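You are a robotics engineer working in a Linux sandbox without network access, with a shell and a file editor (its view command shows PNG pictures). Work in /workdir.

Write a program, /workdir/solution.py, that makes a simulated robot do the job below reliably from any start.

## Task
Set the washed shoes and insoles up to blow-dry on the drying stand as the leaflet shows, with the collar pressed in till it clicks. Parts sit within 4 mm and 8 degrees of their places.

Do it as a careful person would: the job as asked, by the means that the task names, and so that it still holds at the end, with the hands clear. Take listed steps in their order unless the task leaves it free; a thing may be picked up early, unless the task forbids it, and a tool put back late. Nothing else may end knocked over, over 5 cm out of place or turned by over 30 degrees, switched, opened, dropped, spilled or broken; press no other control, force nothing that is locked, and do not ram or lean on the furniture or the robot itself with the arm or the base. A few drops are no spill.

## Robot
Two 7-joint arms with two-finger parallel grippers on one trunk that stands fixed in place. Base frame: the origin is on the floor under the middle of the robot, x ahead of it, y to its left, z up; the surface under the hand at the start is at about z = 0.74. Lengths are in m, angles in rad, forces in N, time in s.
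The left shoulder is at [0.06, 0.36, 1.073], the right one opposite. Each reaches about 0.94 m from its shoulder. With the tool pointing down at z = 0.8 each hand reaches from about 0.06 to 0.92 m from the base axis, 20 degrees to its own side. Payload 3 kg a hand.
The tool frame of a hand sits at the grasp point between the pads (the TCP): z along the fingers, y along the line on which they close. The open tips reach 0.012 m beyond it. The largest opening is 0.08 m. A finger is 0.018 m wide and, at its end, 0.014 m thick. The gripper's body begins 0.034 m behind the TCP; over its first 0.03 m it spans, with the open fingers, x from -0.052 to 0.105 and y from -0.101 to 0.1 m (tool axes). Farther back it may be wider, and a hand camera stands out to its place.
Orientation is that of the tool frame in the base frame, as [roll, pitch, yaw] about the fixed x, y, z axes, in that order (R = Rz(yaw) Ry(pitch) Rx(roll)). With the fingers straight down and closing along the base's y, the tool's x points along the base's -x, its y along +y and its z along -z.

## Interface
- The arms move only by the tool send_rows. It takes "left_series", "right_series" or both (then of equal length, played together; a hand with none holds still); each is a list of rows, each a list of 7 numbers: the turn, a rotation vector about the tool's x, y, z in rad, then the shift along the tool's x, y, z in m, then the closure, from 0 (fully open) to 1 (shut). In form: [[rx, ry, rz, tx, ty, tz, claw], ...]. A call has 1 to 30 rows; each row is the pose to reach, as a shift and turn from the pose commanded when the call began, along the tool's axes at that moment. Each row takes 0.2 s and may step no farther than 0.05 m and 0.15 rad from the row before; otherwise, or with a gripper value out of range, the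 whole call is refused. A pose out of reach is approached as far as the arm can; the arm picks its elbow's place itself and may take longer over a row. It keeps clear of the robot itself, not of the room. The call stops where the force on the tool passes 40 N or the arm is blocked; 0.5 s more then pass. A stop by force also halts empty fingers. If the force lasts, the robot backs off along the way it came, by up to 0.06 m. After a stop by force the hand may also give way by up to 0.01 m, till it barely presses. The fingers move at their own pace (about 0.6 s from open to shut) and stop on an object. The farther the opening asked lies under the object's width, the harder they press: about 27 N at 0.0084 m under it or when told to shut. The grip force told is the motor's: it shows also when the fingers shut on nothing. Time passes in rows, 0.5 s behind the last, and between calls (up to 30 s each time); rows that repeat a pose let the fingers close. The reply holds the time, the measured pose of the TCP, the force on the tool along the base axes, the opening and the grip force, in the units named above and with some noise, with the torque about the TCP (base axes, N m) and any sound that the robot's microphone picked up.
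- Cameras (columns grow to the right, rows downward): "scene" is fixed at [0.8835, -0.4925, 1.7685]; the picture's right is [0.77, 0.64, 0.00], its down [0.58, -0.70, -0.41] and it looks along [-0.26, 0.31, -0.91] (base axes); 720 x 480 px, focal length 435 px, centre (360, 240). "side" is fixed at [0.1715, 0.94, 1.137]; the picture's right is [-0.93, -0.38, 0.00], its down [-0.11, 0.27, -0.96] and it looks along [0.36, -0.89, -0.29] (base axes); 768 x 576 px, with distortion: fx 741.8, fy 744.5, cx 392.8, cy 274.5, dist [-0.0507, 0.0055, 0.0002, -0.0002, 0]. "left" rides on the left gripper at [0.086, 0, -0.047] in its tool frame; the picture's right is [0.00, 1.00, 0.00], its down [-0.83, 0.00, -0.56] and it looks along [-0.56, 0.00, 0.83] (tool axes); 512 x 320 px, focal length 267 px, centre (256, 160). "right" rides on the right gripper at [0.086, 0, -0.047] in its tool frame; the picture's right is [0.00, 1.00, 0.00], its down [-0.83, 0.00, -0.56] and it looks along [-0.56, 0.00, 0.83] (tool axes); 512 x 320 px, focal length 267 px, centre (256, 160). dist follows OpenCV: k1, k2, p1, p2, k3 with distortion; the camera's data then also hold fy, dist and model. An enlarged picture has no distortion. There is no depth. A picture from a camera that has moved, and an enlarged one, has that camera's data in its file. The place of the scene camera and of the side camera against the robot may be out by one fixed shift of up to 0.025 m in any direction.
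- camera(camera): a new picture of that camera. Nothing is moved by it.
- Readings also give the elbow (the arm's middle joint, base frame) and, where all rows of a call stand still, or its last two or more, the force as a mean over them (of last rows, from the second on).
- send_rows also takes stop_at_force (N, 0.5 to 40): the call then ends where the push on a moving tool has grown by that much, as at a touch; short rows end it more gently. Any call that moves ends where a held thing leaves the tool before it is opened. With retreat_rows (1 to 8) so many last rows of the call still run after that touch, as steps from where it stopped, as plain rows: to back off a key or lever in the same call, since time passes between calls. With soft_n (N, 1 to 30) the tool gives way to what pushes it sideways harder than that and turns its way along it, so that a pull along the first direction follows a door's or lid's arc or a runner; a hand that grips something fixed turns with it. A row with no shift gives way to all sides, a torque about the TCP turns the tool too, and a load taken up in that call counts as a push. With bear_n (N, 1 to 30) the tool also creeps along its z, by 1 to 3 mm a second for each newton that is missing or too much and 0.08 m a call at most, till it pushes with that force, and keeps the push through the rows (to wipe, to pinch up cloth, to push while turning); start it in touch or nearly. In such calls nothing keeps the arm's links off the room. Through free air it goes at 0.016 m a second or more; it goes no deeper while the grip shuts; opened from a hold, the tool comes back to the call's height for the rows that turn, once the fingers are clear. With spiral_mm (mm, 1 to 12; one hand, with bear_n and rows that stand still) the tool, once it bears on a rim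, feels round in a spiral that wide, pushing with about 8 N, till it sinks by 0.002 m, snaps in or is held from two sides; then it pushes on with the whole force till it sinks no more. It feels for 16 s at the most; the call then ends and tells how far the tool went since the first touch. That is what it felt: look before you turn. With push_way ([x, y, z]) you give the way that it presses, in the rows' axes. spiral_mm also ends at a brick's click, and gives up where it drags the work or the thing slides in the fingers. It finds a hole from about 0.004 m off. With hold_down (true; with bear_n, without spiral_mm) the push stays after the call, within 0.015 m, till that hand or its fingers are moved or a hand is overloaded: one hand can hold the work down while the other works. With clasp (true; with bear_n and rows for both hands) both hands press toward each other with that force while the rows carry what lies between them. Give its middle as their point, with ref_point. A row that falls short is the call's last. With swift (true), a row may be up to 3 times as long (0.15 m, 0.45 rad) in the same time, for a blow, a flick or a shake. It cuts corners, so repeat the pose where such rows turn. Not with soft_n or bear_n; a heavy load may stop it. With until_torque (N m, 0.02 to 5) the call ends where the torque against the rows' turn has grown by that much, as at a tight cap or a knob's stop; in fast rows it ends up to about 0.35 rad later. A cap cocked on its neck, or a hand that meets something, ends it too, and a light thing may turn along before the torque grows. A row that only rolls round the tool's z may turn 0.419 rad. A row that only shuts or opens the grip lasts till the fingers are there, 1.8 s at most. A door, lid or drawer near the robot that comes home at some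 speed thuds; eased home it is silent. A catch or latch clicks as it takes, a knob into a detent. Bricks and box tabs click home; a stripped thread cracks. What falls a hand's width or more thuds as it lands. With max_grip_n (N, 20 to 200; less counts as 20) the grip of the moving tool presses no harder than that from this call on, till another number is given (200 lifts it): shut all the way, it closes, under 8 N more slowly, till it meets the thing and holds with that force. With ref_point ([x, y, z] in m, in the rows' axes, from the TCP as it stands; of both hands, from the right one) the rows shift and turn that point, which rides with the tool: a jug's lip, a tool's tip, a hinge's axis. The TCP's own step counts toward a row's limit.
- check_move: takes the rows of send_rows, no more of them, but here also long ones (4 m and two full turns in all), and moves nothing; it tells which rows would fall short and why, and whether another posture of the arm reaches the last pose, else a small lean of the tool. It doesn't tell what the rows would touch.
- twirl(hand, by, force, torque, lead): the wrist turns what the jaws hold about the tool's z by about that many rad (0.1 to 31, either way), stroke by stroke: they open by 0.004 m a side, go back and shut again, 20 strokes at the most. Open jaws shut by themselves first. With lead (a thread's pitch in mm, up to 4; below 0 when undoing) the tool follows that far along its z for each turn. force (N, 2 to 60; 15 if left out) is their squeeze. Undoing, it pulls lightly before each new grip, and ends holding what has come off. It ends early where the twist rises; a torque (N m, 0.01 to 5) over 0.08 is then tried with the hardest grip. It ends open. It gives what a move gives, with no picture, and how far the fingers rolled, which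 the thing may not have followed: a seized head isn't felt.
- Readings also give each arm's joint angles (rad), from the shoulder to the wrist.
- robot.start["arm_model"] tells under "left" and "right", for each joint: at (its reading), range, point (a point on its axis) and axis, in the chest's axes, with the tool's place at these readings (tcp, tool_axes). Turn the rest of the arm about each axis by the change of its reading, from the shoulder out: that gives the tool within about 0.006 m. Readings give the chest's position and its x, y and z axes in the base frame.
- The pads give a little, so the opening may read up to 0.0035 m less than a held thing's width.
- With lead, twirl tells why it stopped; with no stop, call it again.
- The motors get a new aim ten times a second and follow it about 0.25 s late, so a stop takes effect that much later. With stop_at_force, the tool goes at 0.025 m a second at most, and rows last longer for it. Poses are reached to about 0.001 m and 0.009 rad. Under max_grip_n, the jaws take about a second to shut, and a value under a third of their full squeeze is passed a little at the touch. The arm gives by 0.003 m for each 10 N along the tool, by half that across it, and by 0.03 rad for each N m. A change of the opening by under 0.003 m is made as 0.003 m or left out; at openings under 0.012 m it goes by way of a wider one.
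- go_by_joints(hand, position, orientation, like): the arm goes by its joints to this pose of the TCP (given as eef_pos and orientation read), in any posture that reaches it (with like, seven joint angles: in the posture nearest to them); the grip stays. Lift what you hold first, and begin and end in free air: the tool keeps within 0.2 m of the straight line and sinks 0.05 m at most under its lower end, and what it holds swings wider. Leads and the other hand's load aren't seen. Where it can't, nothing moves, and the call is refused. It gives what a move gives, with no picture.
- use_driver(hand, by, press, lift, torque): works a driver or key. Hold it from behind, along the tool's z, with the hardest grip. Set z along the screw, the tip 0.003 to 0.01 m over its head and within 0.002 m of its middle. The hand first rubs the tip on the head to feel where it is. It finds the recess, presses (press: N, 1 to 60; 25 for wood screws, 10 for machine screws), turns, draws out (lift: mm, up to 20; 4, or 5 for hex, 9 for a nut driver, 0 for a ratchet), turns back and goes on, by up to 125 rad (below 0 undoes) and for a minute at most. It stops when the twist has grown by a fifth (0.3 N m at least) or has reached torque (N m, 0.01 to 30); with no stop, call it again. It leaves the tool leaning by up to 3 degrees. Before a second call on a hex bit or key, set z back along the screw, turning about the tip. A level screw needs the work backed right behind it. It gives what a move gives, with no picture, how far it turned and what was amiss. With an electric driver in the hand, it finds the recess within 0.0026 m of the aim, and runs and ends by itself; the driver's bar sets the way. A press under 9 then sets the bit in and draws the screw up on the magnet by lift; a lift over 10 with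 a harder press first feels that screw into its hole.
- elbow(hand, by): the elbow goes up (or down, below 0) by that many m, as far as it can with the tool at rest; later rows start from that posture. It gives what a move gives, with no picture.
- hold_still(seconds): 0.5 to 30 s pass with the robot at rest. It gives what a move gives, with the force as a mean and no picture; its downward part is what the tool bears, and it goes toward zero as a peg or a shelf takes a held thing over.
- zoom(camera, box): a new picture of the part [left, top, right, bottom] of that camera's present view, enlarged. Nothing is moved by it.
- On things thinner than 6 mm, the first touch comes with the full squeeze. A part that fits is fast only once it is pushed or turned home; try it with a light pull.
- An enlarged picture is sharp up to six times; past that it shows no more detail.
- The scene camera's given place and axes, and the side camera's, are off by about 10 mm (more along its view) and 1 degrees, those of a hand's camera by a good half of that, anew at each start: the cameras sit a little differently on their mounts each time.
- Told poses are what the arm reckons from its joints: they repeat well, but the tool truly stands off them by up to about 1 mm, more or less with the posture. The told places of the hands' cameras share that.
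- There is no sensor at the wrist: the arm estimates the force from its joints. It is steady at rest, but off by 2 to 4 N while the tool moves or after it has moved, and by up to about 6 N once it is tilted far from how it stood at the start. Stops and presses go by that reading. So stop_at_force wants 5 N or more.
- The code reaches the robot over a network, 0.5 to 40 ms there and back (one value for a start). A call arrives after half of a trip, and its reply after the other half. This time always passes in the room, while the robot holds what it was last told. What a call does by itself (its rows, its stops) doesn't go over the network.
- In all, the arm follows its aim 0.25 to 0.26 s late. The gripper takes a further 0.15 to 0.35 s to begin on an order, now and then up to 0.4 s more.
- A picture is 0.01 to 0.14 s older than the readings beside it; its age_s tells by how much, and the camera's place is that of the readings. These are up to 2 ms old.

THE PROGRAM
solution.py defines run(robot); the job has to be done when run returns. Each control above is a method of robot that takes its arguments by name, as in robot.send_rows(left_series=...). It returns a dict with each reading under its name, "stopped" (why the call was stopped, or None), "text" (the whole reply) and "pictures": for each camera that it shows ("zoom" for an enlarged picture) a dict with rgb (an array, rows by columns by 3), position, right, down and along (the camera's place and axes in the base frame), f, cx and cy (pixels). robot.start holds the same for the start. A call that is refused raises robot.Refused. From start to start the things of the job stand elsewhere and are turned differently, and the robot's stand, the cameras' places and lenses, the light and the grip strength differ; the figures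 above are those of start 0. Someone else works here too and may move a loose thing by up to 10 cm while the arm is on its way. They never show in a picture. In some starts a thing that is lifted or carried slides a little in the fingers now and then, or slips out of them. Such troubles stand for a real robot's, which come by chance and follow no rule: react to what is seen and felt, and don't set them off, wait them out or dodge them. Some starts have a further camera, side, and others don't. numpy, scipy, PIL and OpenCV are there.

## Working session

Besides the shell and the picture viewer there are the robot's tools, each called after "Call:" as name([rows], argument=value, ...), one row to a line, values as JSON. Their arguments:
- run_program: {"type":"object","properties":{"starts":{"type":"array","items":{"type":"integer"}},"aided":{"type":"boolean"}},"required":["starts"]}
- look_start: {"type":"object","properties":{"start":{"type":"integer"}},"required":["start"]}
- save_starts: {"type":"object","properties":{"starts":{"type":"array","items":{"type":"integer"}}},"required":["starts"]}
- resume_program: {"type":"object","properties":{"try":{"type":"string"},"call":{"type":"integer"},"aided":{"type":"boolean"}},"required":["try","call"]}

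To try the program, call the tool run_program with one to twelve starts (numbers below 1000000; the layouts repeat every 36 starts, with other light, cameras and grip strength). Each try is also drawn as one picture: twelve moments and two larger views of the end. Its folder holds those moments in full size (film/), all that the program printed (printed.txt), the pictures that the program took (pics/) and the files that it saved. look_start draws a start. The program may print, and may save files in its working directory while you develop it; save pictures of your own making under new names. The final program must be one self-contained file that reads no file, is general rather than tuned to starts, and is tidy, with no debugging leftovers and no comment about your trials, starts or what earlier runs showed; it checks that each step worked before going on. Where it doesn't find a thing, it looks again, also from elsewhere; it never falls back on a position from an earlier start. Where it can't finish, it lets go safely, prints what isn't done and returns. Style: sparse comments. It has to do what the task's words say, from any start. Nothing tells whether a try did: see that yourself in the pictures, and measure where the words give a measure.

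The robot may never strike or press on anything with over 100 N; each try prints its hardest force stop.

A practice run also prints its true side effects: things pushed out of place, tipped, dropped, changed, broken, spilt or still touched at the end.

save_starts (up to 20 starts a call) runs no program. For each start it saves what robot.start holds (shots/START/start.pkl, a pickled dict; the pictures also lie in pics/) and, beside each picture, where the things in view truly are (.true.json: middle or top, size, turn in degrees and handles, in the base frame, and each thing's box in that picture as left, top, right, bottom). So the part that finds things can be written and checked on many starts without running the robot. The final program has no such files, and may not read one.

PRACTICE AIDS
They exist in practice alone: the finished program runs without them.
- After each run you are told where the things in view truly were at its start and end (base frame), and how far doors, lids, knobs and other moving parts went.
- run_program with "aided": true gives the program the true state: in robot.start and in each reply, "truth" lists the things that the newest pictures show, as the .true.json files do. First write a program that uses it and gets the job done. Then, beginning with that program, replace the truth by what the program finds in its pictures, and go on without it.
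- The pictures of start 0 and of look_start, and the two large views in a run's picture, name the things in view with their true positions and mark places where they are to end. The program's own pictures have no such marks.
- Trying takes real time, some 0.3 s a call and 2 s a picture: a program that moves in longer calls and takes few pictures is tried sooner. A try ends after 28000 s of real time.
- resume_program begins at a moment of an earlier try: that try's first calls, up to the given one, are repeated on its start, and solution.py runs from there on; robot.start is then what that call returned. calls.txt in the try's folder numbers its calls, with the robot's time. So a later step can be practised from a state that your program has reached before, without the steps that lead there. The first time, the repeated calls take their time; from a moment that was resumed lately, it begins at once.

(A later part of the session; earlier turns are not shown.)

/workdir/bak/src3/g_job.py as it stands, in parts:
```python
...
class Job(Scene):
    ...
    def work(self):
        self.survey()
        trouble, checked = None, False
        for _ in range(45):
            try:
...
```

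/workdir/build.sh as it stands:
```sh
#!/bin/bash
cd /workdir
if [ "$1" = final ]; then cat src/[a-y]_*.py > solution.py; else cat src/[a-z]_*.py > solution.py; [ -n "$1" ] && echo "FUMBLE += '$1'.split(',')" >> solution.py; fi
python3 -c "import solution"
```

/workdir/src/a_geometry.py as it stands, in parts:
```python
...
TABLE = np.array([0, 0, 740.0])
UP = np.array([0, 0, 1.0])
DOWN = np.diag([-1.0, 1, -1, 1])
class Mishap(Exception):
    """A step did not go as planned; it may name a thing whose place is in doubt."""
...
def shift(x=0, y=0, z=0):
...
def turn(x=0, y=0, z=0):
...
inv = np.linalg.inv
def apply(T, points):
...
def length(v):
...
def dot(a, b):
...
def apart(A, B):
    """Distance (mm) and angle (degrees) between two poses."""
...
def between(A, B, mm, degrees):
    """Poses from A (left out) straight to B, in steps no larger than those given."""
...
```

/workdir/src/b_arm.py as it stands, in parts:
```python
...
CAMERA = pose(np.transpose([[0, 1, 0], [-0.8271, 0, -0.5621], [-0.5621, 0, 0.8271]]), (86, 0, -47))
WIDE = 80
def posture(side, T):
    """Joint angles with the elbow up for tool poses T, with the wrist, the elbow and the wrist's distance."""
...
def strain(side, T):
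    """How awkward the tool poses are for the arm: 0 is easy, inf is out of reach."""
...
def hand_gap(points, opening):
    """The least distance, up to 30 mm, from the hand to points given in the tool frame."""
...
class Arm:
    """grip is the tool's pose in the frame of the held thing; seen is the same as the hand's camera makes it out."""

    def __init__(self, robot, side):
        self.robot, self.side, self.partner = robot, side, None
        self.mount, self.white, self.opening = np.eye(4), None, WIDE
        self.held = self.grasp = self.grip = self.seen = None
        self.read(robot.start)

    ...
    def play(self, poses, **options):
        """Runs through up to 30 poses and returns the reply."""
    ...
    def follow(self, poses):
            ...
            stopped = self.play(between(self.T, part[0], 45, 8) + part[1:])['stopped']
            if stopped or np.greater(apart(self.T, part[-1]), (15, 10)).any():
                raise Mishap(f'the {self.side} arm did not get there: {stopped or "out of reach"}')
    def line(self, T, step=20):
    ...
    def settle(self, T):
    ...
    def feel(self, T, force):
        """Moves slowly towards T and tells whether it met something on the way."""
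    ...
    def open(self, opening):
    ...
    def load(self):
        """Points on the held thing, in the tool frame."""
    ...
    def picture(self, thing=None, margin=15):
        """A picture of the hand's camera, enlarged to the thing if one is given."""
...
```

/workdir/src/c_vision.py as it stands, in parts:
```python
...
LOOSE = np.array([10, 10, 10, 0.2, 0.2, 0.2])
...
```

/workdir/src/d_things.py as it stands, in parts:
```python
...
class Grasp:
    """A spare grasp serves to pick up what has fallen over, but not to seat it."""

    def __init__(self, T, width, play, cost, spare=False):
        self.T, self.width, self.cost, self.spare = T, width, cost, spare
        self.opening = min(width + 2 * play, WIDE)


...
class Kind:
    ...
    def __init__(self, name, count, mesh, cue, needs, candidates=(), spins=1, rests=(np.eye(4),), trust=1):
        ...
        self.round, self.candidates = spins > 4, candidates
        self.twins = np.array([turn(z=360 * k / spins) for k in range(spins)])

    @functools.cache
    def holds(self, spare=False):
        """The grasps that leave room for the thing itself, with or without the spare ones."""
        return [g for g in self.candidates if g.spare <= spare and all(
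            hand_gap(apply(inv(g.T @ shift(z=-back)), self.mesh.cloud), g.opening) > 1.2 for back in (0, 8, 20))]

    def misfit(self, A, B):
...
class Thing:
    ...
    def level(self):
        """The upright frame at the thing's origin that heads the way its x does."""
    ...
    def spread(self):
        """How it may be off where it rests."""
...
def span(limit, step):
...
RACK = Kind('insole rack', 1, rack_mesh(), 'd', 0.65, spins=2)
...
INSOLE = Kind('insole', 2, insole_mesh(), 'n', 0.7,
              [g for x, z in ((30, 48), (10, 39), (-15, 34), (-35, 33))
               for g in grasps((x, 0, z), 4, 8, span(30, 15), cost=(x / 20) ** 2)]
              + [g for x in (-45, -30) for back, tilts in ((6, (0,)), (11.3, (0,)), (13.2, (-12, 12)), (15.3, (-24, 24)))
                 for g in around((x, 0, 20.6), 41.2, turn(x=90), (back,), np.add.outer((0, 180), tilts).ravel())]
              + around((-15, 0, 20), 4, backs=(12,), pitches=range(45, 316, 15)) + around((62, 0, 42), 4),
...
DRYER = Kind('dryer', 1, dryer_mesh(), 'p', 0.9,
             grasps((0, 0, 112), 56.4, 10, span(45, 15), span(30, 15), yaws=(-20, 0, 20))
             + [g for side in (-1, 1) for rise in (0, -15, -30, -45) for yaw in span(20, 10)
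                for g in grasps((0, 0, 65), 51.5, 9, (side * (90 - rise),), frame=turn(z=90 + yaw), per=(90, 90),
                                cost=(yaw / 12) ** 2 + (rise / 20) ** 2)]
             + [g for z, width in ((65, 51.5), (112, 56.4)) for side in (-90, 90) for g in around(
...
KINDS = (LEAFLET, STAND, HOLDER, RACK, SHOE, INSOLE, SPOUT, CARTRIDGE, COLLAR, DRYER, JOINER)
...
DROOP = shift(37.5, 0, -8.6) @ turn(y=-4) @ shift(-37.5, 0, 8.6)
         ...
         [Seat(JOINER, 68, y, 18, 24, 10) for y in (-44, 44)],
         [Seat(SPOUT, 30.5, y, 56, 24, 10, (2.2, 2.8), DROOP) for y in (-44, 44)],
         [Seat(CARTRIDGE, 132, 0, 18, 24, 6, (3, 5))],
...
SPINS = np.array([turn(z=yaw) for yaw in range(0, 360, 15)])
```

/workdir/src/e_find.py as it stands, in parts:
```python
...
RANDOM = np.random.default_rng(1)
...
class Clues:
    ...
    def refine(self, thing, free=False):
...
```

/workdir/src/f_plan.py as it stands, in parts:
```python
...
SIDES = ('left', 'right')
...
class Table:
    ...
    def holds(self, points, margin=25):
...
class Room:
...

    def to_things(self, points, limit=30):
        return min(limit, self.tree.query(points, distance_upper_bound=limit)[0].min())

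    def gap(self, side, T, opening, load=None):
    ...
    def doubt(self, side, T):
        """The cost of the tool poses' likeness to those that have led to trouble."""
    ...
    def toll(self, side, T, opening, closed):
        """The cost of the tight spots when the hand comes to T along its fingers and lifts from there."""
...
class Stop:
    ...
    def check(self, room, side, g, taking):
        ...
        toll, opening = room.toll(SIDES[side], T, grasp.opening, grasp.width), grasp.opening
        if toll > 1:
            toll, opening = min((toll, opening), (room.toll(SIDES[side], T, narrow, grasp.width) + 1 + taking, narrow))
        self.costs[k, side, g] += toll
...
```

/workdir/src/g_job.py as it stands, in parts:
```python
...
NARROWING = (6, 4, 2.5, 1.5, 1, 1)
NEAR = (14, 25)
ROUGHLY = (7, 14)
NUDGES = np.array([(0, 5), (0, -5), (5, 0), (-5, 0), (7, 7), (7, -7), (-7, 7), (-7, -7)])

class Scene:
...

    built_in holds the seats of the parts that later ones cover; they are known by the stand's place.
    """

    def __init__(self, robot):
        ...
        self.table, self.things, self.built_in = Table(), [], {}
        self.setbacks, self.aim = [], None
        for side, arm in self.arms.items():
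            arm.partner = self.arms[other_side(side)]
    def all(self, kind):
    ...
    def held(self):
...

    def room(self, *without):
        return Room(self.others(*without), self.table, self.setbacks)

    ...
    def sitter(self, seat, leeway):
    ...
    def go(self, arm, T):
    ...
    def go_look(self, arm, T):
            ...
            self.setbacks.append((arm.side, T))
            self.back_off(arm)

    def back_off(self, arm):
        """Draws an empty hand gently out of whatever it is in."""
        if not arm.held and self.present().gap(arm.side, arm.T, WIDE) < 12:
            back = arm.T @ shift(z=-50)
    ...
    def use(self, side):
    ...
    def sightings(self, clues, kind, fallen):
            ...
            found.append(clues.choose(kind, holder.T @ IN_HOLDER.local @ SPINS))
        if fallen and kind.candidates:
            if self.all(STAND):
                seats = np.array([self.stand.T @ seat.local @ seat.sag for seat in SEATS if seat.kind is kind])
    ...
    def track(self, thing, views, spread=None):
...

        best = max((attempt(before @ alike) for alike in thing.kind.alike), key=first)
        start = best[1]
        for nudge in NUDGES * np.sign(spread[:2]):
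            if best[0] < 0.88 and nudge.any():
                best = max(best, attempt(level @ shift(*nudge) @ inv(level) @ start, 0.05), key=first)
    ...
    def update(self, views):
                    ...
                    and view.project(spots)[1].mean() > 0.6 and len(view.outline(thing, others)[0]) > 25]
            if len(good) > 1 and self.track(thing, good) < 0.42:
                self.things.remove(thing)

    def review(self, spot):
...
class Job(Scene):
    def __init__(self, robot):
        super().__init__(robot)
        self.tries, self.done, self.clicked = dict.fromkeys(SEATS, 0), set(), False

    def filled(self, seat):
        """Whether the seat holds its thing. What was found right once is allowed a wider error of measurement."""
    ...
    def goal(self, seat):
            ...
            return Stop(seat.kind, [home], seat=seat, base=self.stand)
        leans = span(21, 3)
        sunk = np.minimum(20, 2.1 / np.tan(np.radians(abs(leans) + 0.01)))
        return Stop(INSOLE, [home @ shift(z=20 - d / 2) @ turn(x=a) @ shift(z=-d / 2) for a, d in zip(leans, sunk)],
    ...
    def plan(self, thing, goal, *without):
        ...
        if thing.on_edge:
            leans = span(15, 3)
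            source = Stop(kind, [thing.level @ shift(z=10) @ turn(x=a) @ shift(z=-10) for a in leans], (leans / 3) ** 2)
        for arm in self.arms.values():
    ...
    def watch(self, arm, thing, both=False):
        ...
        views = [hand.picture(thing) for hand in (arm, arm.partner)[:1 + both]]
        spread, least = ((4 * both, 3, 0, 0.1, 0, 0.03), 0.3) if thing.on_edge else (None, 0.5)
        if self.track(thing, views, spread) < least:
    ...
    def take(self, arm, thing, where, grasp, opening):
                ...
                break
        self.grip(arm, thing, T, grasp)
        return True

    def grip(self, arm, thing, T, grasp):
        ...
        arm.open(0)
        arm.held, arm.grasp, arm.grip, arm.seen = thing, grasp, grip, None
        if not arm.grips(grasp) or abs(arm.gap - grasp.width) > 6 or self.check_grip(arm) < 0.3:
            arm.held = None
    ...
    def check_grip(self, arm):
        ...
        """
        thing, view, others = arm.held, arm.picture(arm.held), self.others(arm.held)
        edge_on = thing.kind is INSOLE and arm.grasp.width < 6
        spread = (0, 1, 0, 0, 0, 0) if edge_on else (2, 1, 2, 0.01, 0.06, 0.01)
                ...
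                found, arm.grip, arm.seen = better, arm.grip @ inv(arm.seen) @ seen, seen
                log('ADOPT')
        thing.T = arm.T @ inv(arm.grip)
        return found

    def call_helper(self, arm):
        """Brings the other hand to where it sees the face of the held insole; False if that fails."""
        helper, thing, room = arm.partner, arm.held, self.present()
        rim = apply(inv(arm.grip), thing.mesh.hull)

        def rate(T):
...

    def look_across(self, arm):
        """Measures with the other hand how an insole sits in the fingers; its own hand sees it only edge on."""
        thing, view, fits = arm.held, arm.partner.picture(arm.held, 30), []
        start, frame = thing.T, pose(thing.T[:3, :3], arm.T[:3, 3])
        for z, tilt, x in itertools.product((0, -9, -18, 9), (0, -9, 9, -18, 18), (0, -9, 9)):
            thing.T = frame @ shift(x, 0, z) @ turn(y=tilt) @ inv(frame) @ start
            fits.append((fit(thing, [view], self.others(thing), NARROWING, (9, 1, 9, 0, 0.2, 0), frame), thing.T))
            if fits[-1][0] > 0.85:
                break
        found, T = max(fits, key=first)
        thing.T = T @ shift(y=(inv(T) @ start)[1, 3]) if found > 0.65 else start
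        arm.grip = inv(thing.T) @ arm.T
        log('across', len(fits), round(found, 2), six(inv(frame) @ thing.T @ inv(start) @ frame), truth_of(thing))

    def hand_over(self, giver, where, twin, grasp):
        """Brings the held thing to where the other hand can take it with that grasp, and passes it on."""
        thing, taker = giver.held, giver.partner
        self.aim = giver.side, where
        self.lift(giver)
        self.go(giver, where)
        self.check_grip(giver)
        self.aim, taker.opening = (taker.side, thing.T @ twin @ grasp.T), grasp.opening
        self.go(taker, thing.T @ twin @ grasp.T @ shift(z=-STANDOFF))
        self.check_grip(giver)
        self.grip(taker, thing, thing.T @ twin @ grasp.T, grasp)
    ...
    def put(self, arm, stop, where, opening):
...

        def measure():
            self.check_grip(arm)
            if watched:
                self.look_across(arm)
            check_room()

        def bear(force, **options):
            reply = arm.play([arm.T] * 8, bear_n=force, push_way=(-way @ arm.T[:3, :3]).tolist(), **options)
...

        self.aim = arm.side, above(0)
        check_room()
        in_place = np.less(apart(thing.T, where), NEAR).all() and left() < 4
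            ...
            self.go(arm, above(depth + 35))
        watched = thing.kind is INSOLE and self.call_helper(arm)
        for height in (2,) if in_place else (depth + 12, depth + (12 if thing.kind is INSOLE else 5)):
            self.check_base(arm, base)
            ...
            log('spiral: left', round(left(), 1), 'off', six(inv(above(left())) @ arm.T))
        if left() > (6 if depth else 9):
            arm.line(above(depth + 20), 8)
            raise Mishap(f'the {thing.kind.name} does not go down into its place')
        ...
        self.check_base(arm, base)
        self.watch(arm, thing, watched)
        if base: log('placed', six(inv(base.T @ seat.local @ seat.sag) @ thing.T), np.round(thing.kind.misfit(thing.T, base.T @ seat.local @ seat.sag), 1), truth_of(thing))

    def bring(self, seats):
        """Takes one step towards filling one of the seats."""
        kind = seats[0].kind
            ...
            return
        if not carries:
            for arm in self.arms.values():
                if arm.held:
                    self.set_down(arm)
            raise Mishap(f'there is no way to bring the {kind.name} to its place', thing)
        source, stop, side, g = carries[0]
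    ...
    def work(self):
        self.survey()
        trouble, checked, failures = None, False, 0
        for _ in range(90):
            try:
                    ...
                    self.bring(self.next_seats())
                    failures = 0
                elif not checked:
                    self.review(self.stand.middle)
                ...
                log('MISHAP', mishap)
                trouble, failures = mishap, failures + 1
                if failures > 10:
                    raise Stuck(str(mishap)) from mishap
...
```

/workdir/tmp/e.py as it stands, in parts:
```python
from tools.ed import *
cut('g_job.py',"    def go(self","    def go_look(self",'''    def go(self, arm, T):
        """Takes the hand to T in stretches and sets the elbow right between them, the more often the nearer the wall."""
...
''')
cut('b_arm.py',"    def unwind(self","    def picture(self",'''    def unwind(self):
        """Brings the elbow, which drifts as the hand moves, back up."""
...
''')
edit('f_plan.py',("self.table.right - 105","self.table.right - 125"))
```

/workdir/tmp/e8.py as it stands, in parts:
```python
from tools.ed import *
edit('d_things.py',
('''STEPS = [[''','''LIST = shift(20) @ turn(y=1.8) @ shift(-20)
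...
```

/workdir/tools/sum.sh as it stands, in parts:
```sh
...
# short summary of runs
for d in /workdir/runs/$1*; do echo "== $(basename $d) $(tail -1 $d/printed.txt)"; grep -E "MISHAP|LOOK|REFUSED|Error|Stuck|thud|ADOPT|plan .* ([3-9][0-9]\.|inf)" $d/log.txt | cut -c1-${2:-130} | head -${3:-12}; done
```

View /workdir/tmp/m.jpg

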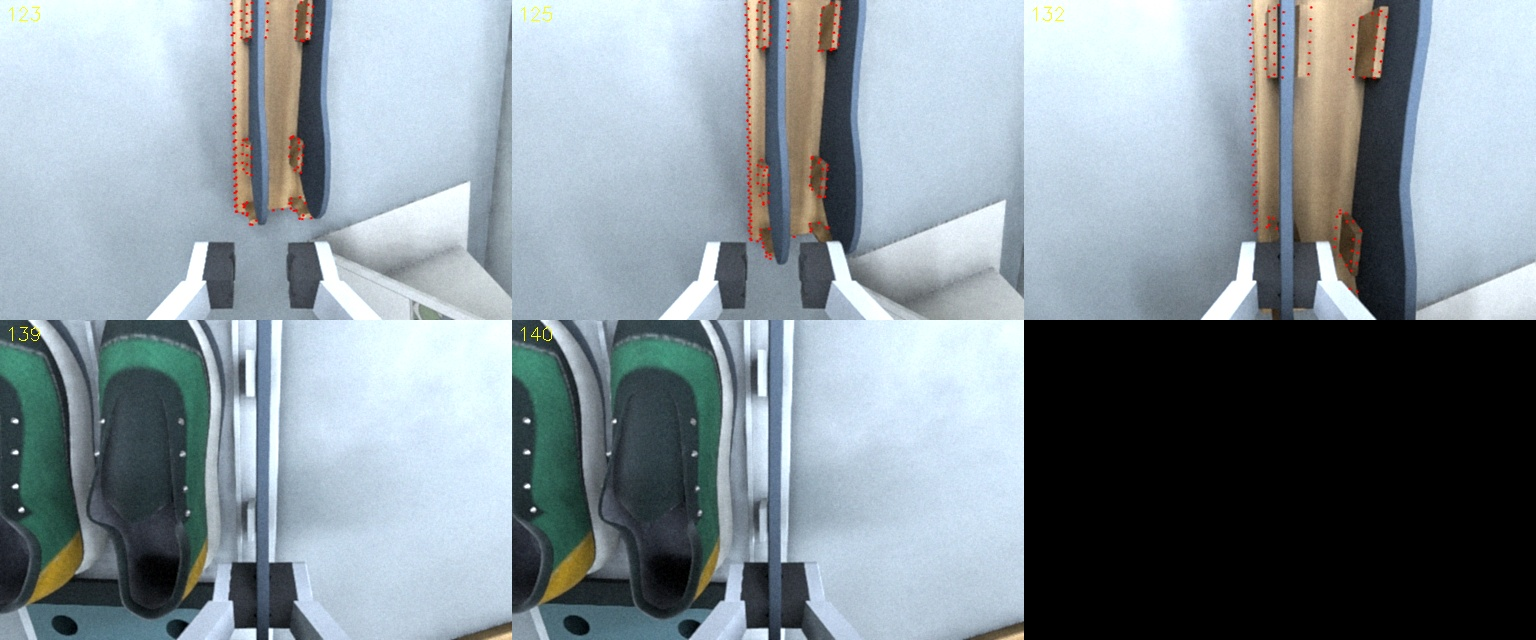

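```bash
cd /workdir && ./build.sh && cat > tmp/lean.py <<'EOF'
from tools.off import *
import json,glob
for k in range(24):
    th={}
    for f in glob.glob(f'shots/{k}/pics/*.true.json'):
        for t in json.load(open(f))['things']: th[t['name'],tuple(t['centre'])]=t
    out=[]
    for t in th.values():
        if t['name']=='washed insole':
            c=np.array(t['centre'])*1000-TABLE; L=shift(c[0],c[1],10)@turn(z=t['yaw'])
            row=[]
            for lean in (0,3,6,9,12,15,20):
                P=np.array([L@shift(z=10)@turn(x=s*lean)@shift(z=-10)@g.T for s in (1,-1) for g in INSOLE.holds()])
                row.append(min(posture(sd,P)[3].min() for sd in SIDES))
            out.append((c[:2].round(),t['yaw'],np.round(row)))
    far=max(out,key=lambda o:o[2][0])
    if far[2][0]>640: print(k,*far, '| near', min(o[2][0] for o in out))
EOF
./py tmp/lean.py; for r in runs/029*; do ./py tmp/ty.py $(basename $r) "wooden insole holder" | awk '{printf "%s | ", $0}'; echo; done | cut -c1-200
```

```text
1 [804. 292.] -93.0 [664. 652. 641. 629. 619. 609. 594.] | near 624.0
2 [856. 254.] -89.0 [713. 702. 692. 682. 673. 664. 650.] | near 674.0
4 [862. 295.] -91.0 [720. 708. 697. 686. 676. 666. 651.] | near 680.0
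5 [867. 416.] -88.0 [724. 712. 700. 688. 678. 667. 652.] | near 684.0
6 [884. 430.] -93.0 [736. 724. 713. 702. 692. 682. 667.] | near 696.0
7 [908. 345.] -85.0 [761. 750. 739. 728. 718. 708. 693.] | near 722.0
10 [906. 313.] -92.0 [763. 751. 740. 728. 717. 707. 691.] | near 723.0
11 [857. 400.] -90.0 [712. 700. 688. 677. 666. 656. 641.] | near 673.0
12 [854. 309.] -90.0 [711. 699. 688. 677. 667. 658. 642.] | near 671.0
13 [812. 357.] -105.0 [653. 642. 631. 621. 611. 602. 589.] | near 614.0
16 [860. 209.] -88.0 [717. 707. 697. 687. 678. 670. 657.] | near 679.0
17 [793. 350.] -89.0 [650. 638. 626. 615. 605. 595. 579.] | near 610.0
19 [937. 266.] -104.0 [790. 778. 767. 756. 746. 736. 720.] | near 750.0
20 [825. 374.] -100.0 [671. 659. 648. 638. 628. 619. 605.] | near 632.0
8 [0.835, 0.31, 0.76] -90.0 0 | 124 [0.833, 0.31, 0.76] -90.0 0 | 163 [0.831, 0.31, 0.76] -91.0 0 | 
8 [0.794, 0.362, 0.76] -105.0 0 | 184 [0.793, 0.362, 0.76] -105.0 0 | 
8 [0.742, 0.207, 0.76] -88.0 0 | 178 [0.743, 0.207, 0.76] -88.0 0 | 
8 [0.755, 0.287, 0.76] -94.0 0 | 239 [0.756, 0.287, 0.76] -94.0 0 | 
9 [0.841, 0.208, 0.76] -88.0 0 | 203 [0.839, 0.207, 0.762] -88.0 3 | 249 [0.842, 0.208, 0.76] -88.0 0 | 
8 [0.775, 0.349, 0.76] -89.0 0 | 160 [0.775, 0.35, 0.76] -89.0 0 | 167 [0.775, 0.349, 0.76] -89.0 0 | 202 [0.77, 0.35, 0.76] -91.0 0 | 
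8 [0.738, 0.265, 0.76] -90.0 0 | 156 [0.734, 0.265, 0.76] -91.0 0 | 
8 [0.919, 0.27, 0.76] -104.0 0 | 132 [0.919, 0.271, 0.763] -104.0 6 | 139 [0.86, 0.244, 0.76] -80.0 0 | 336 [0.861, 0.244, 0.76] -80.0 0 | 
8 [0.807, 0.377, 0.76] -100.0 0 | 143 [0.808, 0.377, 0.76] -100.0 0 | 
8 [0.745, 0.358, 0.76] -87.0 0 | 846 [0.747, 0.358, 0.76] -88.0 0 | 
8 [0.76, 0.334, 0.76] -95.0 0 | 
8 [0.73, 0.428, 0.76] -100.0 0 | 128 [0.729, 0.428, 0.76] -100.0 0 | 
```

```bash
cd /workdir && cat tools/ed.py && cat > tmp/e10.py <<'EOF'
from tools.ed import *
edit('b_arm.py',
 ("np.greater(apart(self.T, part[-1]), (15, 10))", "np.greater(apart(self.T, part[-1]), (24, 10))"),
 ('''    """grip is the tool's pose in the frame of the held thing; seen is the same as the hand's camera makes it out."""
''', '''    """grip is the tool's pose in the frame of the held thing; seen is the same as the hand's camera makes it out.

    doubts counts the signs that the thing may sit otherwise in the fingers, and width is their gap at the first grip.
    """
'''),
 ("        self.held = self.grasp = self.grip = self.seen = None\n",
  "        self.held = self.grasp = self.grip = self.seen = self.width = None\n        self.doubts = 0\n"))

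edit('d_things.py',
 ('''        return [g for g in self.candidates if g.spare <= spare and all(
            hand_gap(apply(inv(g.T @ shift(z=-back)), self.mesh.cloud), g.opening) > 1.2 for back in (0, 8, 20))]
''', '''        return [g for g in self.candidates if g.spare <= spare and self.admits(g, g.opening)]

    def admits(self, grasp, opening):
        return all(hand_gap(apply(inv(grasp.T @ shift(z=-back)), self.mesh.cloud), opening) > 1.2 for back in (0, 8, 20))
'''),
 ("24, 10, (2.2, 2.8), DROOP)", "24, 10, (2.2, 1.9), DROOP)"))

edit('f_plan.py',
 ("        if toll > 1:\n", "        if toll > 1 and self.kind.admits(grasp, narrow):\n"),
 ('''    def to_things(self, points, limit=30):
        return min(limit, self.tree.query(points, distance_upper_bound=limit)[0].min())
''', '''    def distances(self, points, limit):
        return np.minimum(self.tree.query(points, distance_upper_bound=limit)[0], limit)

    def to_things(self, points, limit=30):
        return self.distances(points, limit).min()
'''))

edit('g_job.py',
 ('''    built_in holds the seats of the parts that later ones cover; they are known by the stand's place.
''', '''    built_in holds the seats of the parts that later ones cover; they are known by the stand's place.
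    lost holds the things that were last forgotten, as a hint where to look for them.
'''),
 ("        self.setbacks, self.aim = [], None\n", "        self.setbacks, self.aim, self.lost = [], None, []\n"),
 ('''    def room(self, *without):
''', '''    def forget(self, thing):
        self.things.remove(thing)
        self.lost = [thing, *self.lost[:3]]

    def room(self, *without):
'''),
 ('''        if fallen and kind.candidates:
''', '''        found += [clues.refine(Thing(kind, t.T), t.spread is LOOSE) for t in self.lost if t.kind is kind]
        if fallen and kind.candidates:
'''),
 ('''        best = max((attempt(before @ alike) for alike in thing.kind.alike), key=first)
        start = best[1]
        for nudge in NUDGES * np.sign(spread[:2]):
''', '''        starts = [before, *level @ LEANS] if thing.on_edge else before @ thing.kind.alike
        best = max(map(attempt, starts), key=first)
        start = best[1]
        for nudge in NUDGES * np.sign(spread[:2]) * (not thing.on_edge):
'''),
 ("NUDGES = np", "LEANS = np.array([shift(z=5) @ turn(x=lean) @ shift(z=-5) for lean in (-5, 0, 5)])\nNUDGES = np"),
 ('''self.track(thing, good) < 0.42:
                self.things.remove(thing)''', '''self.track(thing, good) < 0.42:
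                self.forget(thing)'''),
 ('''                self.things.remove(thing)
                self.find(self.glances''', '''                self.forget(thing)
                self.find(self.glances'''),
 ("((4 * both, 3, 0, 0.1, 0, 0.03), 0.3)", "((4 * both, 2, 0, 0.08, 0, 0.02), 0.3)"),
 ("            leans = span(15, 3)\n", "            leans = span(21, 3)\n"),
 ('''        self.grip(arm, thing, T, grasp)
        return True
''', '''        racked = thing.on_edge and self.rack_of(thing)
        self.grip(arm, thing, T, grasp)
        if racked:
            self.ease(arm, racked)
        return True

    def rack_of(self, insole):
        return next((rack for rack in self.all(RACK) if length(rack.middle - insole.middle) < 50), None)

    def ease(self, arm, rack):
        """An insole that leans outward jams in the rack, so it is set upright, which draws the rack a little nearer."""
        insole = arm.held
        lean = np.degrees(np.arcsin(insole.T[2, 1]))
        way = -np.sign(lean) * insole.level[:3, 1]
        if abs(lean) > 7 and dot(way, insole.middle - rack.middle) > 0:
            angle = min(abs(lean) - 4, 10)
            pull = shift(*3.5 * angle * way)
            upright = insole.T @ shift(z=10) @ turn(x=-np.sign(lean) * angle) @ shift(z=-10)
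            for thing in [rack] + [other for other in self.others(insole) if other.on_edge and self.rack_of(other)]:
                thing.T = pull @ thing.T
            log('EASE', lean, pull[:3, 3])
            arm.line(pull @ upright @ arm.grip, 3)
'''),
 ('''        arm.held, arm.grasp, arm.grip, arm.seen = thing, grasp, grip, None
''', '''        arm.held, arm.grasp, arm.grip, arm.seen, arm.width = thing, grasp, grip, None, arm.gap
        arm.doubts = int(thing.kind is INSOLE)
'''),
 ('''        thing, view, others = arm.held, arm.picture(arm.held), self.others(arm.held)
        edge_on''', '''        if length(arm.load - CAMERA[:3, 3]).min() < 35:
            arm.doubts = max(arm.doubts, 1)
            return 1
        thing, view, others = arm.held, arm.picture(arm.held), self.others(arm.held)
        edge_on'''),
 ('''                log('ADOPT')
''', '''                log('ADOPT')
            if min(found, better) < 0.6 or np.greater(apart(seen, arm.grasp.T), (7, 7)).any() or abs(arm.gap - arm.width) > 2:
                arm.doubts = max(arm.doubts, 1)
'''),
 ('sees the face of the held insole; False', 'sees the held thing from the side; False'),
 ("        rim = apply(inv(arm.grip), thing.mesh.hull)\n", "        rim = apply(inv(arm.grip), thing.mesh.hull[::len(thing.mesh.hull) // 40 + 1])\n"),
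 ('''        self.check_grip(giver)
        self.grip(taker''', '''        self.check_grip(giver)
        if giver.doubts:
            self.look_across(giver)
        self.grip(taker'''),
)
cut('g_job.py', "    def look_across(self, arm):", "    def hand_over(", '''    def look_across(self, arm):
        """Measures with the other hand's camera how the held thing has slid and turned between the pads."""
        thing, view, fits = arm.held, arm.partner.picture(arm.held, 35), []
        down = -arm.T[2, :3] * (1, 0, 1)
        aside = np.cross(down, (0, 1, 0))
        for drop, tilt, x in itertools.product((0, 9, 18, -9, 27), (0, -9, 9, -18, 18, -28, 28), (0, -9, 9)):
            thing.T = arm.T @ shift(*(drop * down + x * aside)) @ turn(y=tilt) @ inv(arm.grip)
            fits.append((fit(thing, [view], self.others(thing), NARROWING, (9, 1, 9, 0, 0.2, 0), arm.T), thing.T))
            if fits[-1][0] > 0.87:
                break
        found, T = max(fits, key=first)
        slide = inv(arm.T) @ T @ arm.grip
        if found > 0.65:
            arm.grip = arm.seen = arm.grip @ inv(slide) @ shift(y=slide[1, 3])
        thing.T = arm.T @ inv(arm.grip)
        log('across', thing.kind.name, len(fits), round(found, 2), six(slide), truth_of(thing))

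''')
edit('g_job.py',
 ('''        def measure():
            self.check_grip(arm)
            if watched:
''', '''        def measure():
            nonlocal watched
            self.check_grip(arm)
            if arm.doubts and watched is None:
                watched = self.call_helper(arm)
            if watched:
'''),
 ("        watched = thing.kind is INSOLE and self.call_helper(arm)\n", ""),
 ("        self.aim = arm.side, above(0)\n", "        self.aim, watched = (arm.side, above(0)), None\n"),
 ('''            measure()
            arm.settle(above(height))
''', '''            measure()
            if arm.feel(above(height), 12):
                arm.line(shift(z=20) @ arm.T, 8)
                raise Mishap(f'the {thing.kind.name} met something on its way down')
            arm.settle(above(height))
'''),
 ("        if left() > (6 if depth else 9):\n", "        if abs(left()) > (6 if depth else 9):\n"),
 ("        self.watch(arm, thing, watched)\n", "        self.watch(arm, thing, bool(watched))\n"),
 ('''        if not carries:
            for arm in self.arms.values():
                if arm.held:
                    self.set_down(arm)
            raise''', '''        if not carries or self.failures % 5 == 4:
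            for arm in self.arms.values():
                if arm.held:
                    self.set_down(arm)
                    raise Mishap(f'the {kind.name} was not held well enough', thing)
            if not thing.on_edge and not (kind is DRYER and thing.T[2, 2] > 0.9) and not self.sitter(seat, NEAR):
                self.drag(thing)
            raise'''),
 ("set(), False\n", "set(), False\n        self.failures = 0\n"),
 ("        trouble, checked, failures = None, False, 0\n", "        trouble, checked = None, False\n"),
 ("                    failures = 0\n", "                    self.failures = 0\n"),
 ('''                trouble, failures = mishap, failures + 1
                if failures > 10:''', '''                trouble, self.failures = mishap, self.failures + 1
                if self.failures > 16:'''),
 ('''            self.back_off(arm)
        if thing in self.others(*self.held()):
            self.things.remove(thing)
''', '''            self.back_off(arm)
            arm.doubts += 1
        if thing in self.others(*self.held()):
            self.forget(thing)
'''),
 ('''    def bring(self, seats):
''', '''    def drag(self, thing):
        """Draws a thing that cannot be gripped where it lies towards open space, with the shut fingers on its top."""
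        room, points = self.room(thing), apply(thing.T, thing.mesh.cloud)
        top = points[(points[:, 2] - 0.4 * length((points - thing.middle)[:, :2])).argmax()]
        points = points[points[:, 2] > points[:, 2].min() + 3][::3] + UP

        def promise(way):
            gaps = np.array([room.distances(points + share * way, 45) for share in (0, 0.15, 0.3, 0.6, 1)])
            blocked = (gaps < 3).mean(1)
            return (gaps[-1].mean() - 150 * (blocked.max() - blocked[0]) - length(top + way - (560, 0, 0)) / 12
                    + RANDOM.normal())

        way = max((45 * spin[:3, 0] for spin in SPINS), key=promise)
        poses = np.array([shift(*top) @ spin @ turn(y=tilt) @ DOWN @ shift(z=-12) @ turn(z=flip)
                          for spin in SPINS[::2] for tilt in (0, 25, 45) for flip in (0, 90, 180, 270)])
        options = sorted((cost + 6 * (1 + T[2, 2]), side, k) for side in SIDES
                         for k, (T, cost) in enumerate(zip(poses, strain(side, poses) + room.doubt(side, poses))))
        for cost, side, k in options:
            T = shift(z=6) @ poses[k]
            if np.isfinite(cost) and all(room.toll(side, shift(*share * way) @ T, 0, 0) < 8 for share in (0, 0.5, 1)):
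                arm = self.use(side)
                log('DRAG', side, top.round(), way.round(), six(T @ DOWN))
                self.aim, arm.opening = (side, T), 0
                self.go(arm, shift(z=45) @ T)
                arm.feel(shift(z=-14) @ T, 6)
                arm.play(between(arm.T, shift(*way) @ arm.T, 3, 3), bear_n=6, push_way=(-T[2, :3]).tolist())
                arm.line(shift(z=55) @ arm.T)
                thing.T = shift(*way) @ thing.T
                return

    def bring(self, seats):
'''))
EOF
./py tmp/e10.py && ./build.sh
```

```text
def edit(p,*pairs):
    p='/workdir/src/'+p; s=open(p).read()
    for a,b in pairs:
        assert a in s,(p,a[:70]); s=s.replace(a,b)
    open(p,'w').write(s)
def cut(p,a,b,new):
    p='/workdir/src/'+p; s=open(p).read(); i=s.index(a); j=s.index(b,i) if b else len(s)
    open(p,'w').write(s[:i]+new+s[j:])
```

```bash
cd /workdir && cat > tmp/e11.py <<'EOF'
from tools.ed import *
edit('b_arm.py', ("    doubts counts the signs that the thing may sit otherwise in the fingers, and width is their gap at the first grip.",
  "    width is the gap at which the fingers first held it, and unsure tells that the other hand should look at it too."),
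  ("        self.doubts = 0\n", "        self.unsure = False\n"))
edit('g_job.py', ("arm.doubts = int(thing.kind is INSOLE)", "arm.unsure = thing.kind is INSOLE"),
 ("            arm.doubts = max(arm.doubts, 1)\n            return 1", "            arm.unsure = True\n            return 1"),
 ('''            if min(found, better) < 0.6 or np.greater(apart(seen, arm.grasp.T), (7, 7)).any() or abs(arm.gap - arm.width) > 2:
                arm.doubts = max(arm.doubts, 1)
''', '''            arm.unsure |= found < 0.6 or max(apart(arm.seen, arm.grasp.T)) > 7 or abs(arm.gap - arm.width) > 2
'''), ("giver.doubts", "giver.unsure"), ("if arm.doubts and", "if arm.unsure and"), ("arm.doubts += 1", "arm.unsure = True"))
EOF
./py tmp/e11.py && ./build.sh && cat > tmp/bl.py <<'EOF'
from tools.off import *
for k in KINDS:
    H=k.holds() if k.candidates else []
    d=[(round(length(apply(inv(g.T),k.mesh.cloud[::3])-CAMERA[:3,3]).min()),round(g.cost,1),tuple(six(g.T@DOWN).astype(int))) for g in H]
    print(k.name,len(H),[x for x in sorted(d,key=lambda x:x[1]) if x[0]<45][:9])
EOF
./py tmp/bl.py | sed 's/np.int64//g; s/np.float64//g' | cut -c1-700
```

```text
leaflet 0 []
stand 0 []
dryer holder 0 []
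insole rack 0 []
shoe 16 [(30, (0.0), ((14), (0), (40), (0), (0), (-180))), (34, (1.0), ((14), (0), (40), (0), (-15), (0))), (43, (1.0), ((14), (0), (40), (0), (15), (180))), (30, (2.8), ((14), (0), (40), (10), (0), (180))), (30, (2.8), ((14), (0), (40), (-10), (0), (180))), (33, (3.8), ((14), (0), (40), (-10), (-14), (2))), (43, (3.8), ((14), (0), (40), (10), (14), (-177))), (33, (3.8), ((14), (0), (40), (10), (-14), (-2))), (43, (3.8), ((14), (0), (40), (-10), (14), (177)))]
insole 28 [(37, (0.2), ((10), (0), (39), (0), (0), (-180))), (21, (0.6), ((-15), (0), (34), (0), (0), (-180))), (30, (1.2), ((10), (0), (39), (0), (-15), (0))), (43, (1.6), ((-15), (0), (34), (0), (-15), (0))), (40, (1.6), ((-15), (0), (34), (0), (15), (180))), (18, (3.1), ((-35), (0), (33), (0), (0), (-180))), (32, (3.2), ((30), (0), (48), (0), (-15), (0))), (40, (4.1), ((-35), (0), (33), (0), (15), (180))), (32, (4.6), ((-15), (0), (34), (0), (-30), (0)))]
spout 93 [(38, (2.2), ((17), (0), (47), (0), (-15), (0))), (38, (3.2), ((17), (0), (47), (-10), (-14), (2))), (37, (3.2), ((17), (0), (47), (10), (-14), (-2))), (38, (6.2), ((17), (0), (47), (-20), (-14), (5))), (37, (6.2), ((17), (0), (47), (20), (-14), (-5))), (38, (11.2), ((17), (0), (47), (-30), (-13), (7))), (37, (11.2), ((17), (0), (47), (30), (-13), (-7)))]
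cartridge 10 []
collar 14 []
dryer 125 [(44, (0.0), ((0), (0), (112), (0), (0), (-180))), (33, (1.0), ((0), (0), (112), (0), (-15), (160))), (43, (1.0), ((0), (0), (112), (15), (0), (180))), (19, (1.0), ((0), (0), (112), (0), (-15), (180))), (43, (1.0), ((0), (0), (112), (-15), (0), (180))), (33, (1.0), ((0), (0), (112), (0), (-15), (-160))), (35, (1.0), ((0), (0), (65), (90), (-90), (0))), (31, (1.0), ((0), (0), (65), (90), (90), (0))), (32, (1.0), ((0), (0), (65), (-90), (90), (0)))]
joiner 14 []
```

```bash
cd /workdir && cat > tmp/e12.py <<'EOF'
from tools.ed import *
edit('d_things.py', ("        self.twins = np.array([turn(z=360 * k / spins) for k in range(spins)])\n",
'''        self.twins = np.array([turn(z=360 * k / spins) for k in range(spins)])
        for grasp in candidates:
            grasp.close = length(mesh.cloud - apply(grasp.T, CAMERA[:3, 3])).min() < 38
            grasp.cost += 1.5 * grasp.close
'''),
 ('''    """A spare grasp serves to pick up what has fallen over, but not to seat it."""
''', '''    """A spare grasp serves to pick up what has fallen over, but not to seat it; a close one crowds the camera."""
'''),
 ("        self.opening = min(width + 2 * play, WIDE)\n", "        self.opening, self.close = min(width + 2 * play, WIDE), False\n"))
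edit('g_job.py', ("        if length(arm.load - CAMERA[:3, 3]).min() < 35:\n", "        if arm.held.kind is DRYER and arm.grasp.close:\n"),
 ("        if found > 0.65:\n", "        if found > 0.65 and max(apart(slide, shift(y=slide[1, 3]))) > 1.2:\n"))
EOF
./py tmp/e12.py && ./build.sh
```

```text
(no output)
```

Call:
run_program(starts=[12,15,19,17], aided=true)

```text
start 12: the program ran to its end; ended at 609 s after 482 calls; force stops 0; side effects: none; picture: runs/037_start12/film.png
truly, at the start (base frame, m): drying stand middle [0.765, 0.013, 0.761], turned -85.0 degrees; washed green shoe middle [0.459, 0.228, 0.774], turned -28.0 degrees; washed insole middle [0.814, 0.31, 0.782], turned -90.0 degrees; pipe joiner middle [0.574, 0.115, 0.771], turned -91.0 degrees; air spout middle [0.592, -0.325, 0.768], turned -48.0 degrees; washed green shoe middle [0.643, 0.312, 0.774], turned -89.0 degrees; washed insole middle [0.854, 0.309, 0.782], turned -90.0 degrees; pipe joiner middle [0.63, -0.233, 0.771], turned 101.0 degrees; air spout middle [0.487, -0.419, 0.768], turned -57.0 degrees; scent cartridge middle [0.749, -0.208, 0.751], turned -77.0 degrees; travel hair dryer middle [0.532, -0.104, 0.761], turned -150.0 degrees; dryer collar middle [0.728, -0.367, 0.76], turned 41.0 degrees; wooden insole holder middle [0.835, 0.31, 0.76], turned -90.0 degrees; wooden dryer holder middle [0.838, -0.24, 0.758], turned -90.0 degrees
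truly, at the end (base frame, m): drying stand middle [0.765, 0.013, 0.761], turned -85.0 degrees; washed green shoe middle [0.717, 0.069, 0.786], turned -85.0 degrees; washed insole middle [0.86, 0.082, 0.784], turned -85.0 degrees; pipe joiner middle [0.815, -0.05, 0.789], turned -107.0 degrees; air spout middle [0.812, -0.011, 0.822], turned -85.0 degrees; washed green shoe middle [0.806, 0.078, 0.786], turned -85.0 degrees; washed insole middle [0.658, 0.064, 0.784], turned -85.0 degrees; pipe joiner middle [0.728, -0.057, 0.789], turned 115.0 degrees; air spout middle [0.725, -0.018, 0.822], turned -87.0 degrees; scent cartridge middle [0.778, -0.119, 0.769], turned -85.0 degrees; travel hair dryer middle [0.78, -0.163, 0.855], turned -86.0 degrees; dryer collar middle [0.777, -0.118, 0.794], turned 71.0 degrees
All parts are in place.
sho 1.2/0/0 sho 3.0/0/0 ins 0.9/0/3 ins 1.9/0/5 joi 1.8/0/2 joi 0.9/0/2 spo 4.2/-2/4 spo 3.6/0/4 car 1.6/0/0 col 0.7/0/0 dry 2.3/-1/2
real 261 robot 609 calls 481 q3 0.75

start 15: the program ran to its end; ended at 1206 s after 881 calls; force stops 0; side effects: none; picture: runs/037_start15/film.png
truly, at the start (base frame, m): drying stand middle [0.453, 0.021, 0.761], turned 177.0 degrees; washed green shoe middle [0.401, 0.35, 0.774], turned 95.0 degrees; washed insole middle [0.733, 0.288, 0.782], turned -94.0 degrees; pipe joiner middle [0.509, -0.231, 0.771], turned 119.0 degrees; air spout middle [0.414, -0.3, 0.768], turned -97.0 degrees; washed green shoe middle [0.609, 0.306, 0.774], turned -82.0 degrees; washed insole middle [0.773, 0.285, 0.782], turned -94.0 degrees; pipe joiner middle [0.742, -0.066, 0.771], turned -152.0 degrees; air spout middle [0.61, -0.165, 0.768], turned -152.0 degrees; scent cartridge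 middle [0.659, -0.415, 0.751], turned 145.0 degrees; travel hair dryer middle [0.83, -0.287, 0.761], turned 125.0 degrees; dryer collar middle [0.569, -0.327, 0.76], turned 154.0 degrees; wooden insole holder middle [0.755, 0.287, 0.76], turned -94.0 degrees; wooden dryer holder middle [0.738, -0.24, 0.758], turned -90.0 degrees; leaflet middle [0.92, 0.016, 0.873], turned -88.0 degrees
truly, at the end (base frame, m): drying stand middle [0.453, 0.021, 0.761], turned 177.0 degrees; washed green shoe middle [0.511, -0.025, 0.786], turned 177.0 degrees; washed insole middle [0.509, -0.086, 0.784], turned 177.0 degrees; pipe joiner middle [0.384, -0.02, 0.789], turned -171.0 degrees; air spout middle [0.424, -0.022, 0.822], turned 177.0 degrees; washed green shoe middle [0.515, 0.062, 0.786], turned 177.0 degrees; washed insole middle [0.519, 0.121, 0.784], turned 177.0 degrees; pipe joiner middle [0.388, 0.067, 0.789], turned -104.0 degrees; air spout middle [0.428, 0.064, 0.822], turned 176.0 degrees; scent cartridge middle [0.322, 0.027, 0.769], turned 178.0 degrees; travel hair dryer middle [0.278, 0.029, 0.856], turned 177.0 degrees; dryer collar middle [0.322, 0.027, 0.794], turned -163.0 degrees
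Not in place: dryer
sho 0.5/0/0 sho 1.4/0/0 ins 1.2/0/3 ins 2.0/0/5 joi 1.6/0/3 joi 1.4/0/3 spo 4.7/-1/4 spo 4.5/0/4 car 1.2/1/0 col 1.2/0/0 dry 1.4/0/1
real 561 robot 1206 calls 880 q3 0.73

start 19: the program ran to its end; ended at 682 s after 527 calls; force stops 0; side effects: none; picture: runs/037_start19/film.png
truly, at the start (base frame, m): drying stand middle [0.647, -0.053, 0.761], turned -17.0 degrees; washed green shoe middle [0.517, 0.231, 0.774], turned 86.0 degrees; washed insole middle [0.898, 0.275, 0.782], turned -104.0 degrees; pipe joiner middle [0.836, -0.41, 0.771], turned -75.0 degrees; air spout middle [0.485, -0.288, 0.768], turned 146.0 degrees; washed green shoe middle [0.667, 0.303, 0.774], turned -51.0 degrees; washed insole middle [0.937, 0.266, 0.782], turned -104.0 degrees; pipe joiner middle [0.641, -0.545, 0.771], turned 81.0 degrees; air spout middle [0.529, -0.422, 0.768], turned 40.0 degrees; scent cartridge middle [0.621, -0.434, 0.751], turned -83.0 degrees; travel hair dryer middle [0.685, -0.313, 0.762], turned 122.0 degrees; dryer collar middle [0.703, -0.445, 0.76], turned -104.0 degrees; wooden insole holder middle [0.919, 0.27, 0.76], turned -104.0 degrees
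truly, at the end (base frame, m): drying stand middle [0.647, -0.053, 0.761], turned -17.0 degrees; washed green shoe middle [0.577, -0.076, 0.786], turned -17.0 degrees; washed insole middle [0.621, 0.064, 0.784], turned -17.0 degrees; pipe joiner middle [0.699, -0.115, 0.789], turned -38.0 degrees; air spout middle [0.661, -0.104, 0.822], turned -16.0 degrees; washed green shoe middle [0.603, 0.007, 0.786], turned -17.0 degrees; washed insole middle [0.56, -0.133, 0.784], turned -17.0 degrees; pipe joiner middle [0.725, -0.031, 0.789], turned 96.0 degrees; air spout middle [0.688, -0.019, 0.822], turned -17.0 degrees; scent cartridge middle [0.774, -0.092, 0.769], turned 163.0 degrees; travel hair dryer middle [0.816, -0.106, 0.855], turned -18.0 degrees; dryer collar middle [0.773, -0.092, 0.794], turned -94.0 degrees
All parts are in place.
sho 1.7/0/0 sho 0.7/0/0 ins 1.1/0/3 ins 2.5/0/4 joi 0.2/0/2 joi 0.2/0/2 spo 3.4/1/4 spo 2.8/0/4 car 0.9/0/0 col 0.5/0/0 dry 3.0/-1/2
real 285 robot 682 calls 526 q3 0.55

start 17: the program ran to its end; ended at 658 s after 503 calls; force stops 0; side effects: none; picture: runs/037_start17/film.png
truly, at the start (base frame, m): drying stand middle [0.609, 0.018, 0.761], turned -93.0 degrees; washed green shoe middle [0.336, 0.065, 0.774], turned -79.0 degrees; washed insole middle [0.753, 0.349, 0.782], turned -89.0 degrees; pipe joiner middle [0.77, -0.127, 0.771], turned -130.0 degrees; air spout middle [0.57, -0.237, 0.768], turned -100.0 degrees; washed green shoe middle [0.651, 0.311, 0.774], turned -117.0 degrees; washed insole middle [0.793, 0.35, 0.782], turned -89.0 degrees; pipe joiner middle [0.509, -0.209, 0.771], turned 28.0 degrees; air spout middle [0.397, -0.116, 0.768], turned 0.0 degrees; scent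 cartridge middle [0.385, -0.276, 0.751], turned -167.0 degrees; travel hair dryer middle [0.754, -0.408, 0.761], turned -160.0 degrees; dryer collar middle [0.552, -0.463, 0.76], turned 127.0 degrees; wooden insole holder middle [0.775, 0.349, 0.76], turned -89.0 degrees; wooden dryer holder middle [0.701, -0.301, 0.758], turned -90.0 degrees
truly, at the end (base frame, m): drying stand middle [0.609, 0.018, 0.761], turned -93.0 degrees; washed green shoe middle [0.656, 0.076, 0.786], turned -94.0 degrees; washed insole middle [0.509, 0.083, 0.784], turned -93.0 degrees; pipe joiner middle [0.561, -0.046, 0.789], turned -110.0 degrees; air spout middle [0.651, -0.012, 0.822], turned -93.0 degrees; washed green shoe middle [0.568, 0.08, 0.786], turned -93.0 degrees; washed insole middle [0.716, 0.072, 0.784], turned -93.0 degrees; pipe joiner middle [0.649, -0.052, 0.789], turned 47.0 degrees; air spout middle [0.563, -0.007, 0.822], turned -93.0 degrees; scent cartridge middle [0.601, -0.113, 0.769], turned -93.0 degrees; travel hair dryer middle [0.599, -0.157, 0.856], turned -93.0 degrees; dryer collar middle [0.601, -0.113, 0.794], turned 168.0 degrees; wooden dryer holder middle [0.701, -0.301, 0.758], turned -90.0 degrees
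All parts are in place.
sho 0.5/0/0 sho 1.0/-1/0 ins 1.4/0/5 ins 2.0/0/5 joi 1.7/0/2 joi 0.4/0/2 spo 4.0/0/4 spo 3.7/0/4 car 1.4/0/0 col 1.4/0/0 dry 1.2/0/1
real 269 robot 657 calls 502 q3 0.61
```

```bash
cd /workdir && sed -i 's/ADOPT|plan/ADOPT|DRAG|EASE|plan/' tools/sum.sh && tools/sum.sh 037 140 30; ./py tmp/ty.py 037_start19 "wooden insole holder"; grep -h "across dryer\|across shoe\|across spout" runs/037*/log.txt | cut -c1-140
```

```text
== 037_start12 real 261 robot 609 calls 481 q3 0.75
[120 162s] plan insole 34.9 1 Stop
== 037_start15 real 561 robot 1206 calls 880 q3 0.73
[100 149s]   rows {} F [0.2 0.6 0.2] gap 0.0 STOP stopped in row 9 (left hand): the held thing left the tool; the commanded pose is now the 
[100 149s] MISHAP the shoe slipped out of the fingers
[125 186s] MISHAP the shoe is not where it was
[226 323s] MISHAP the insole does not go down into its place
[419 563s] ADOPT
[431 573s] ADOPT
[478 633s] MISHAP the cartridge slipped out of the fingers
[527 705s] plan cartridge 39.8 2 Stop
[582 788s] ADOPT
[631 846s] plan dryer 39.9 1 Handover
[649 901s] ADOPT
== 037_start17 real 269 robot 657 calls 502 q3 0.61
== 037_start19 real 285 robot 682 calls 526 q3 0.55
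[122 170s] plan insole 34.9 1 Stop
[136 191s] EASE 11.891754230536046 [-26.72   6.99  -0.  ]
[160 220s] plan insole 44.7 1 Stop
[404 516s] plan dryer 32.0 2 Stop
10 [0.919, 0.27, 0.76] -104.0 0
136 [0.92, 0.27, 0.763] -105.0 6
141 [0.894, 0.277, 0.76] -105.0 0
176 [0.893, 0.277, 0.763] -105.0 6
224 [0.896, 0.276, 0.76] -105.0 0
[417 516s] across dryer 105 0.79 [-1.   1.   0.2 -0.  -0.5  0. ] truth-est [-0.1 -0.6 -0.3] tilt 1/0
[420 520s] across dryer 105 0.82 [-1.1  1.1 -0.1 -0.  -0.5  0. ] truth-est [-0.1 -0.2 -0.5] tilt 0/0
[653 906s] across dryer 105 0.77 [ 1.7 -0.9 -1.  -0.   0.2  0. ] truth-est [-0.3  0.1  0.4] tilt 84/83
[437 570s] across dryer 105 0.68 [-1.9  2.  -1.7 -0.  -0.2 -0. ] truth-est [-0.5 -2.4  2.7] tilt 1/0
[443 578s] across dryer 105 0.68 [-0.2  2.  -0.2 -0.  -0.4 -0. ] truth-est [-0.4 -1.5  2.8] tilt 0/0
[426 550s] across dryer 105 0.82 [-0.7  0.9  0.1 -0.  -0.9 -0. ] truth-est [ 0.6  1.2 -1.3] tilt 1/0
[432 557s] across dryer 105 0.82 [-0.3  0.8 -0.1 -0.  -0.7 -0. ] truth-est [-0.1  0.5 -1.1] tilt 1/0
```

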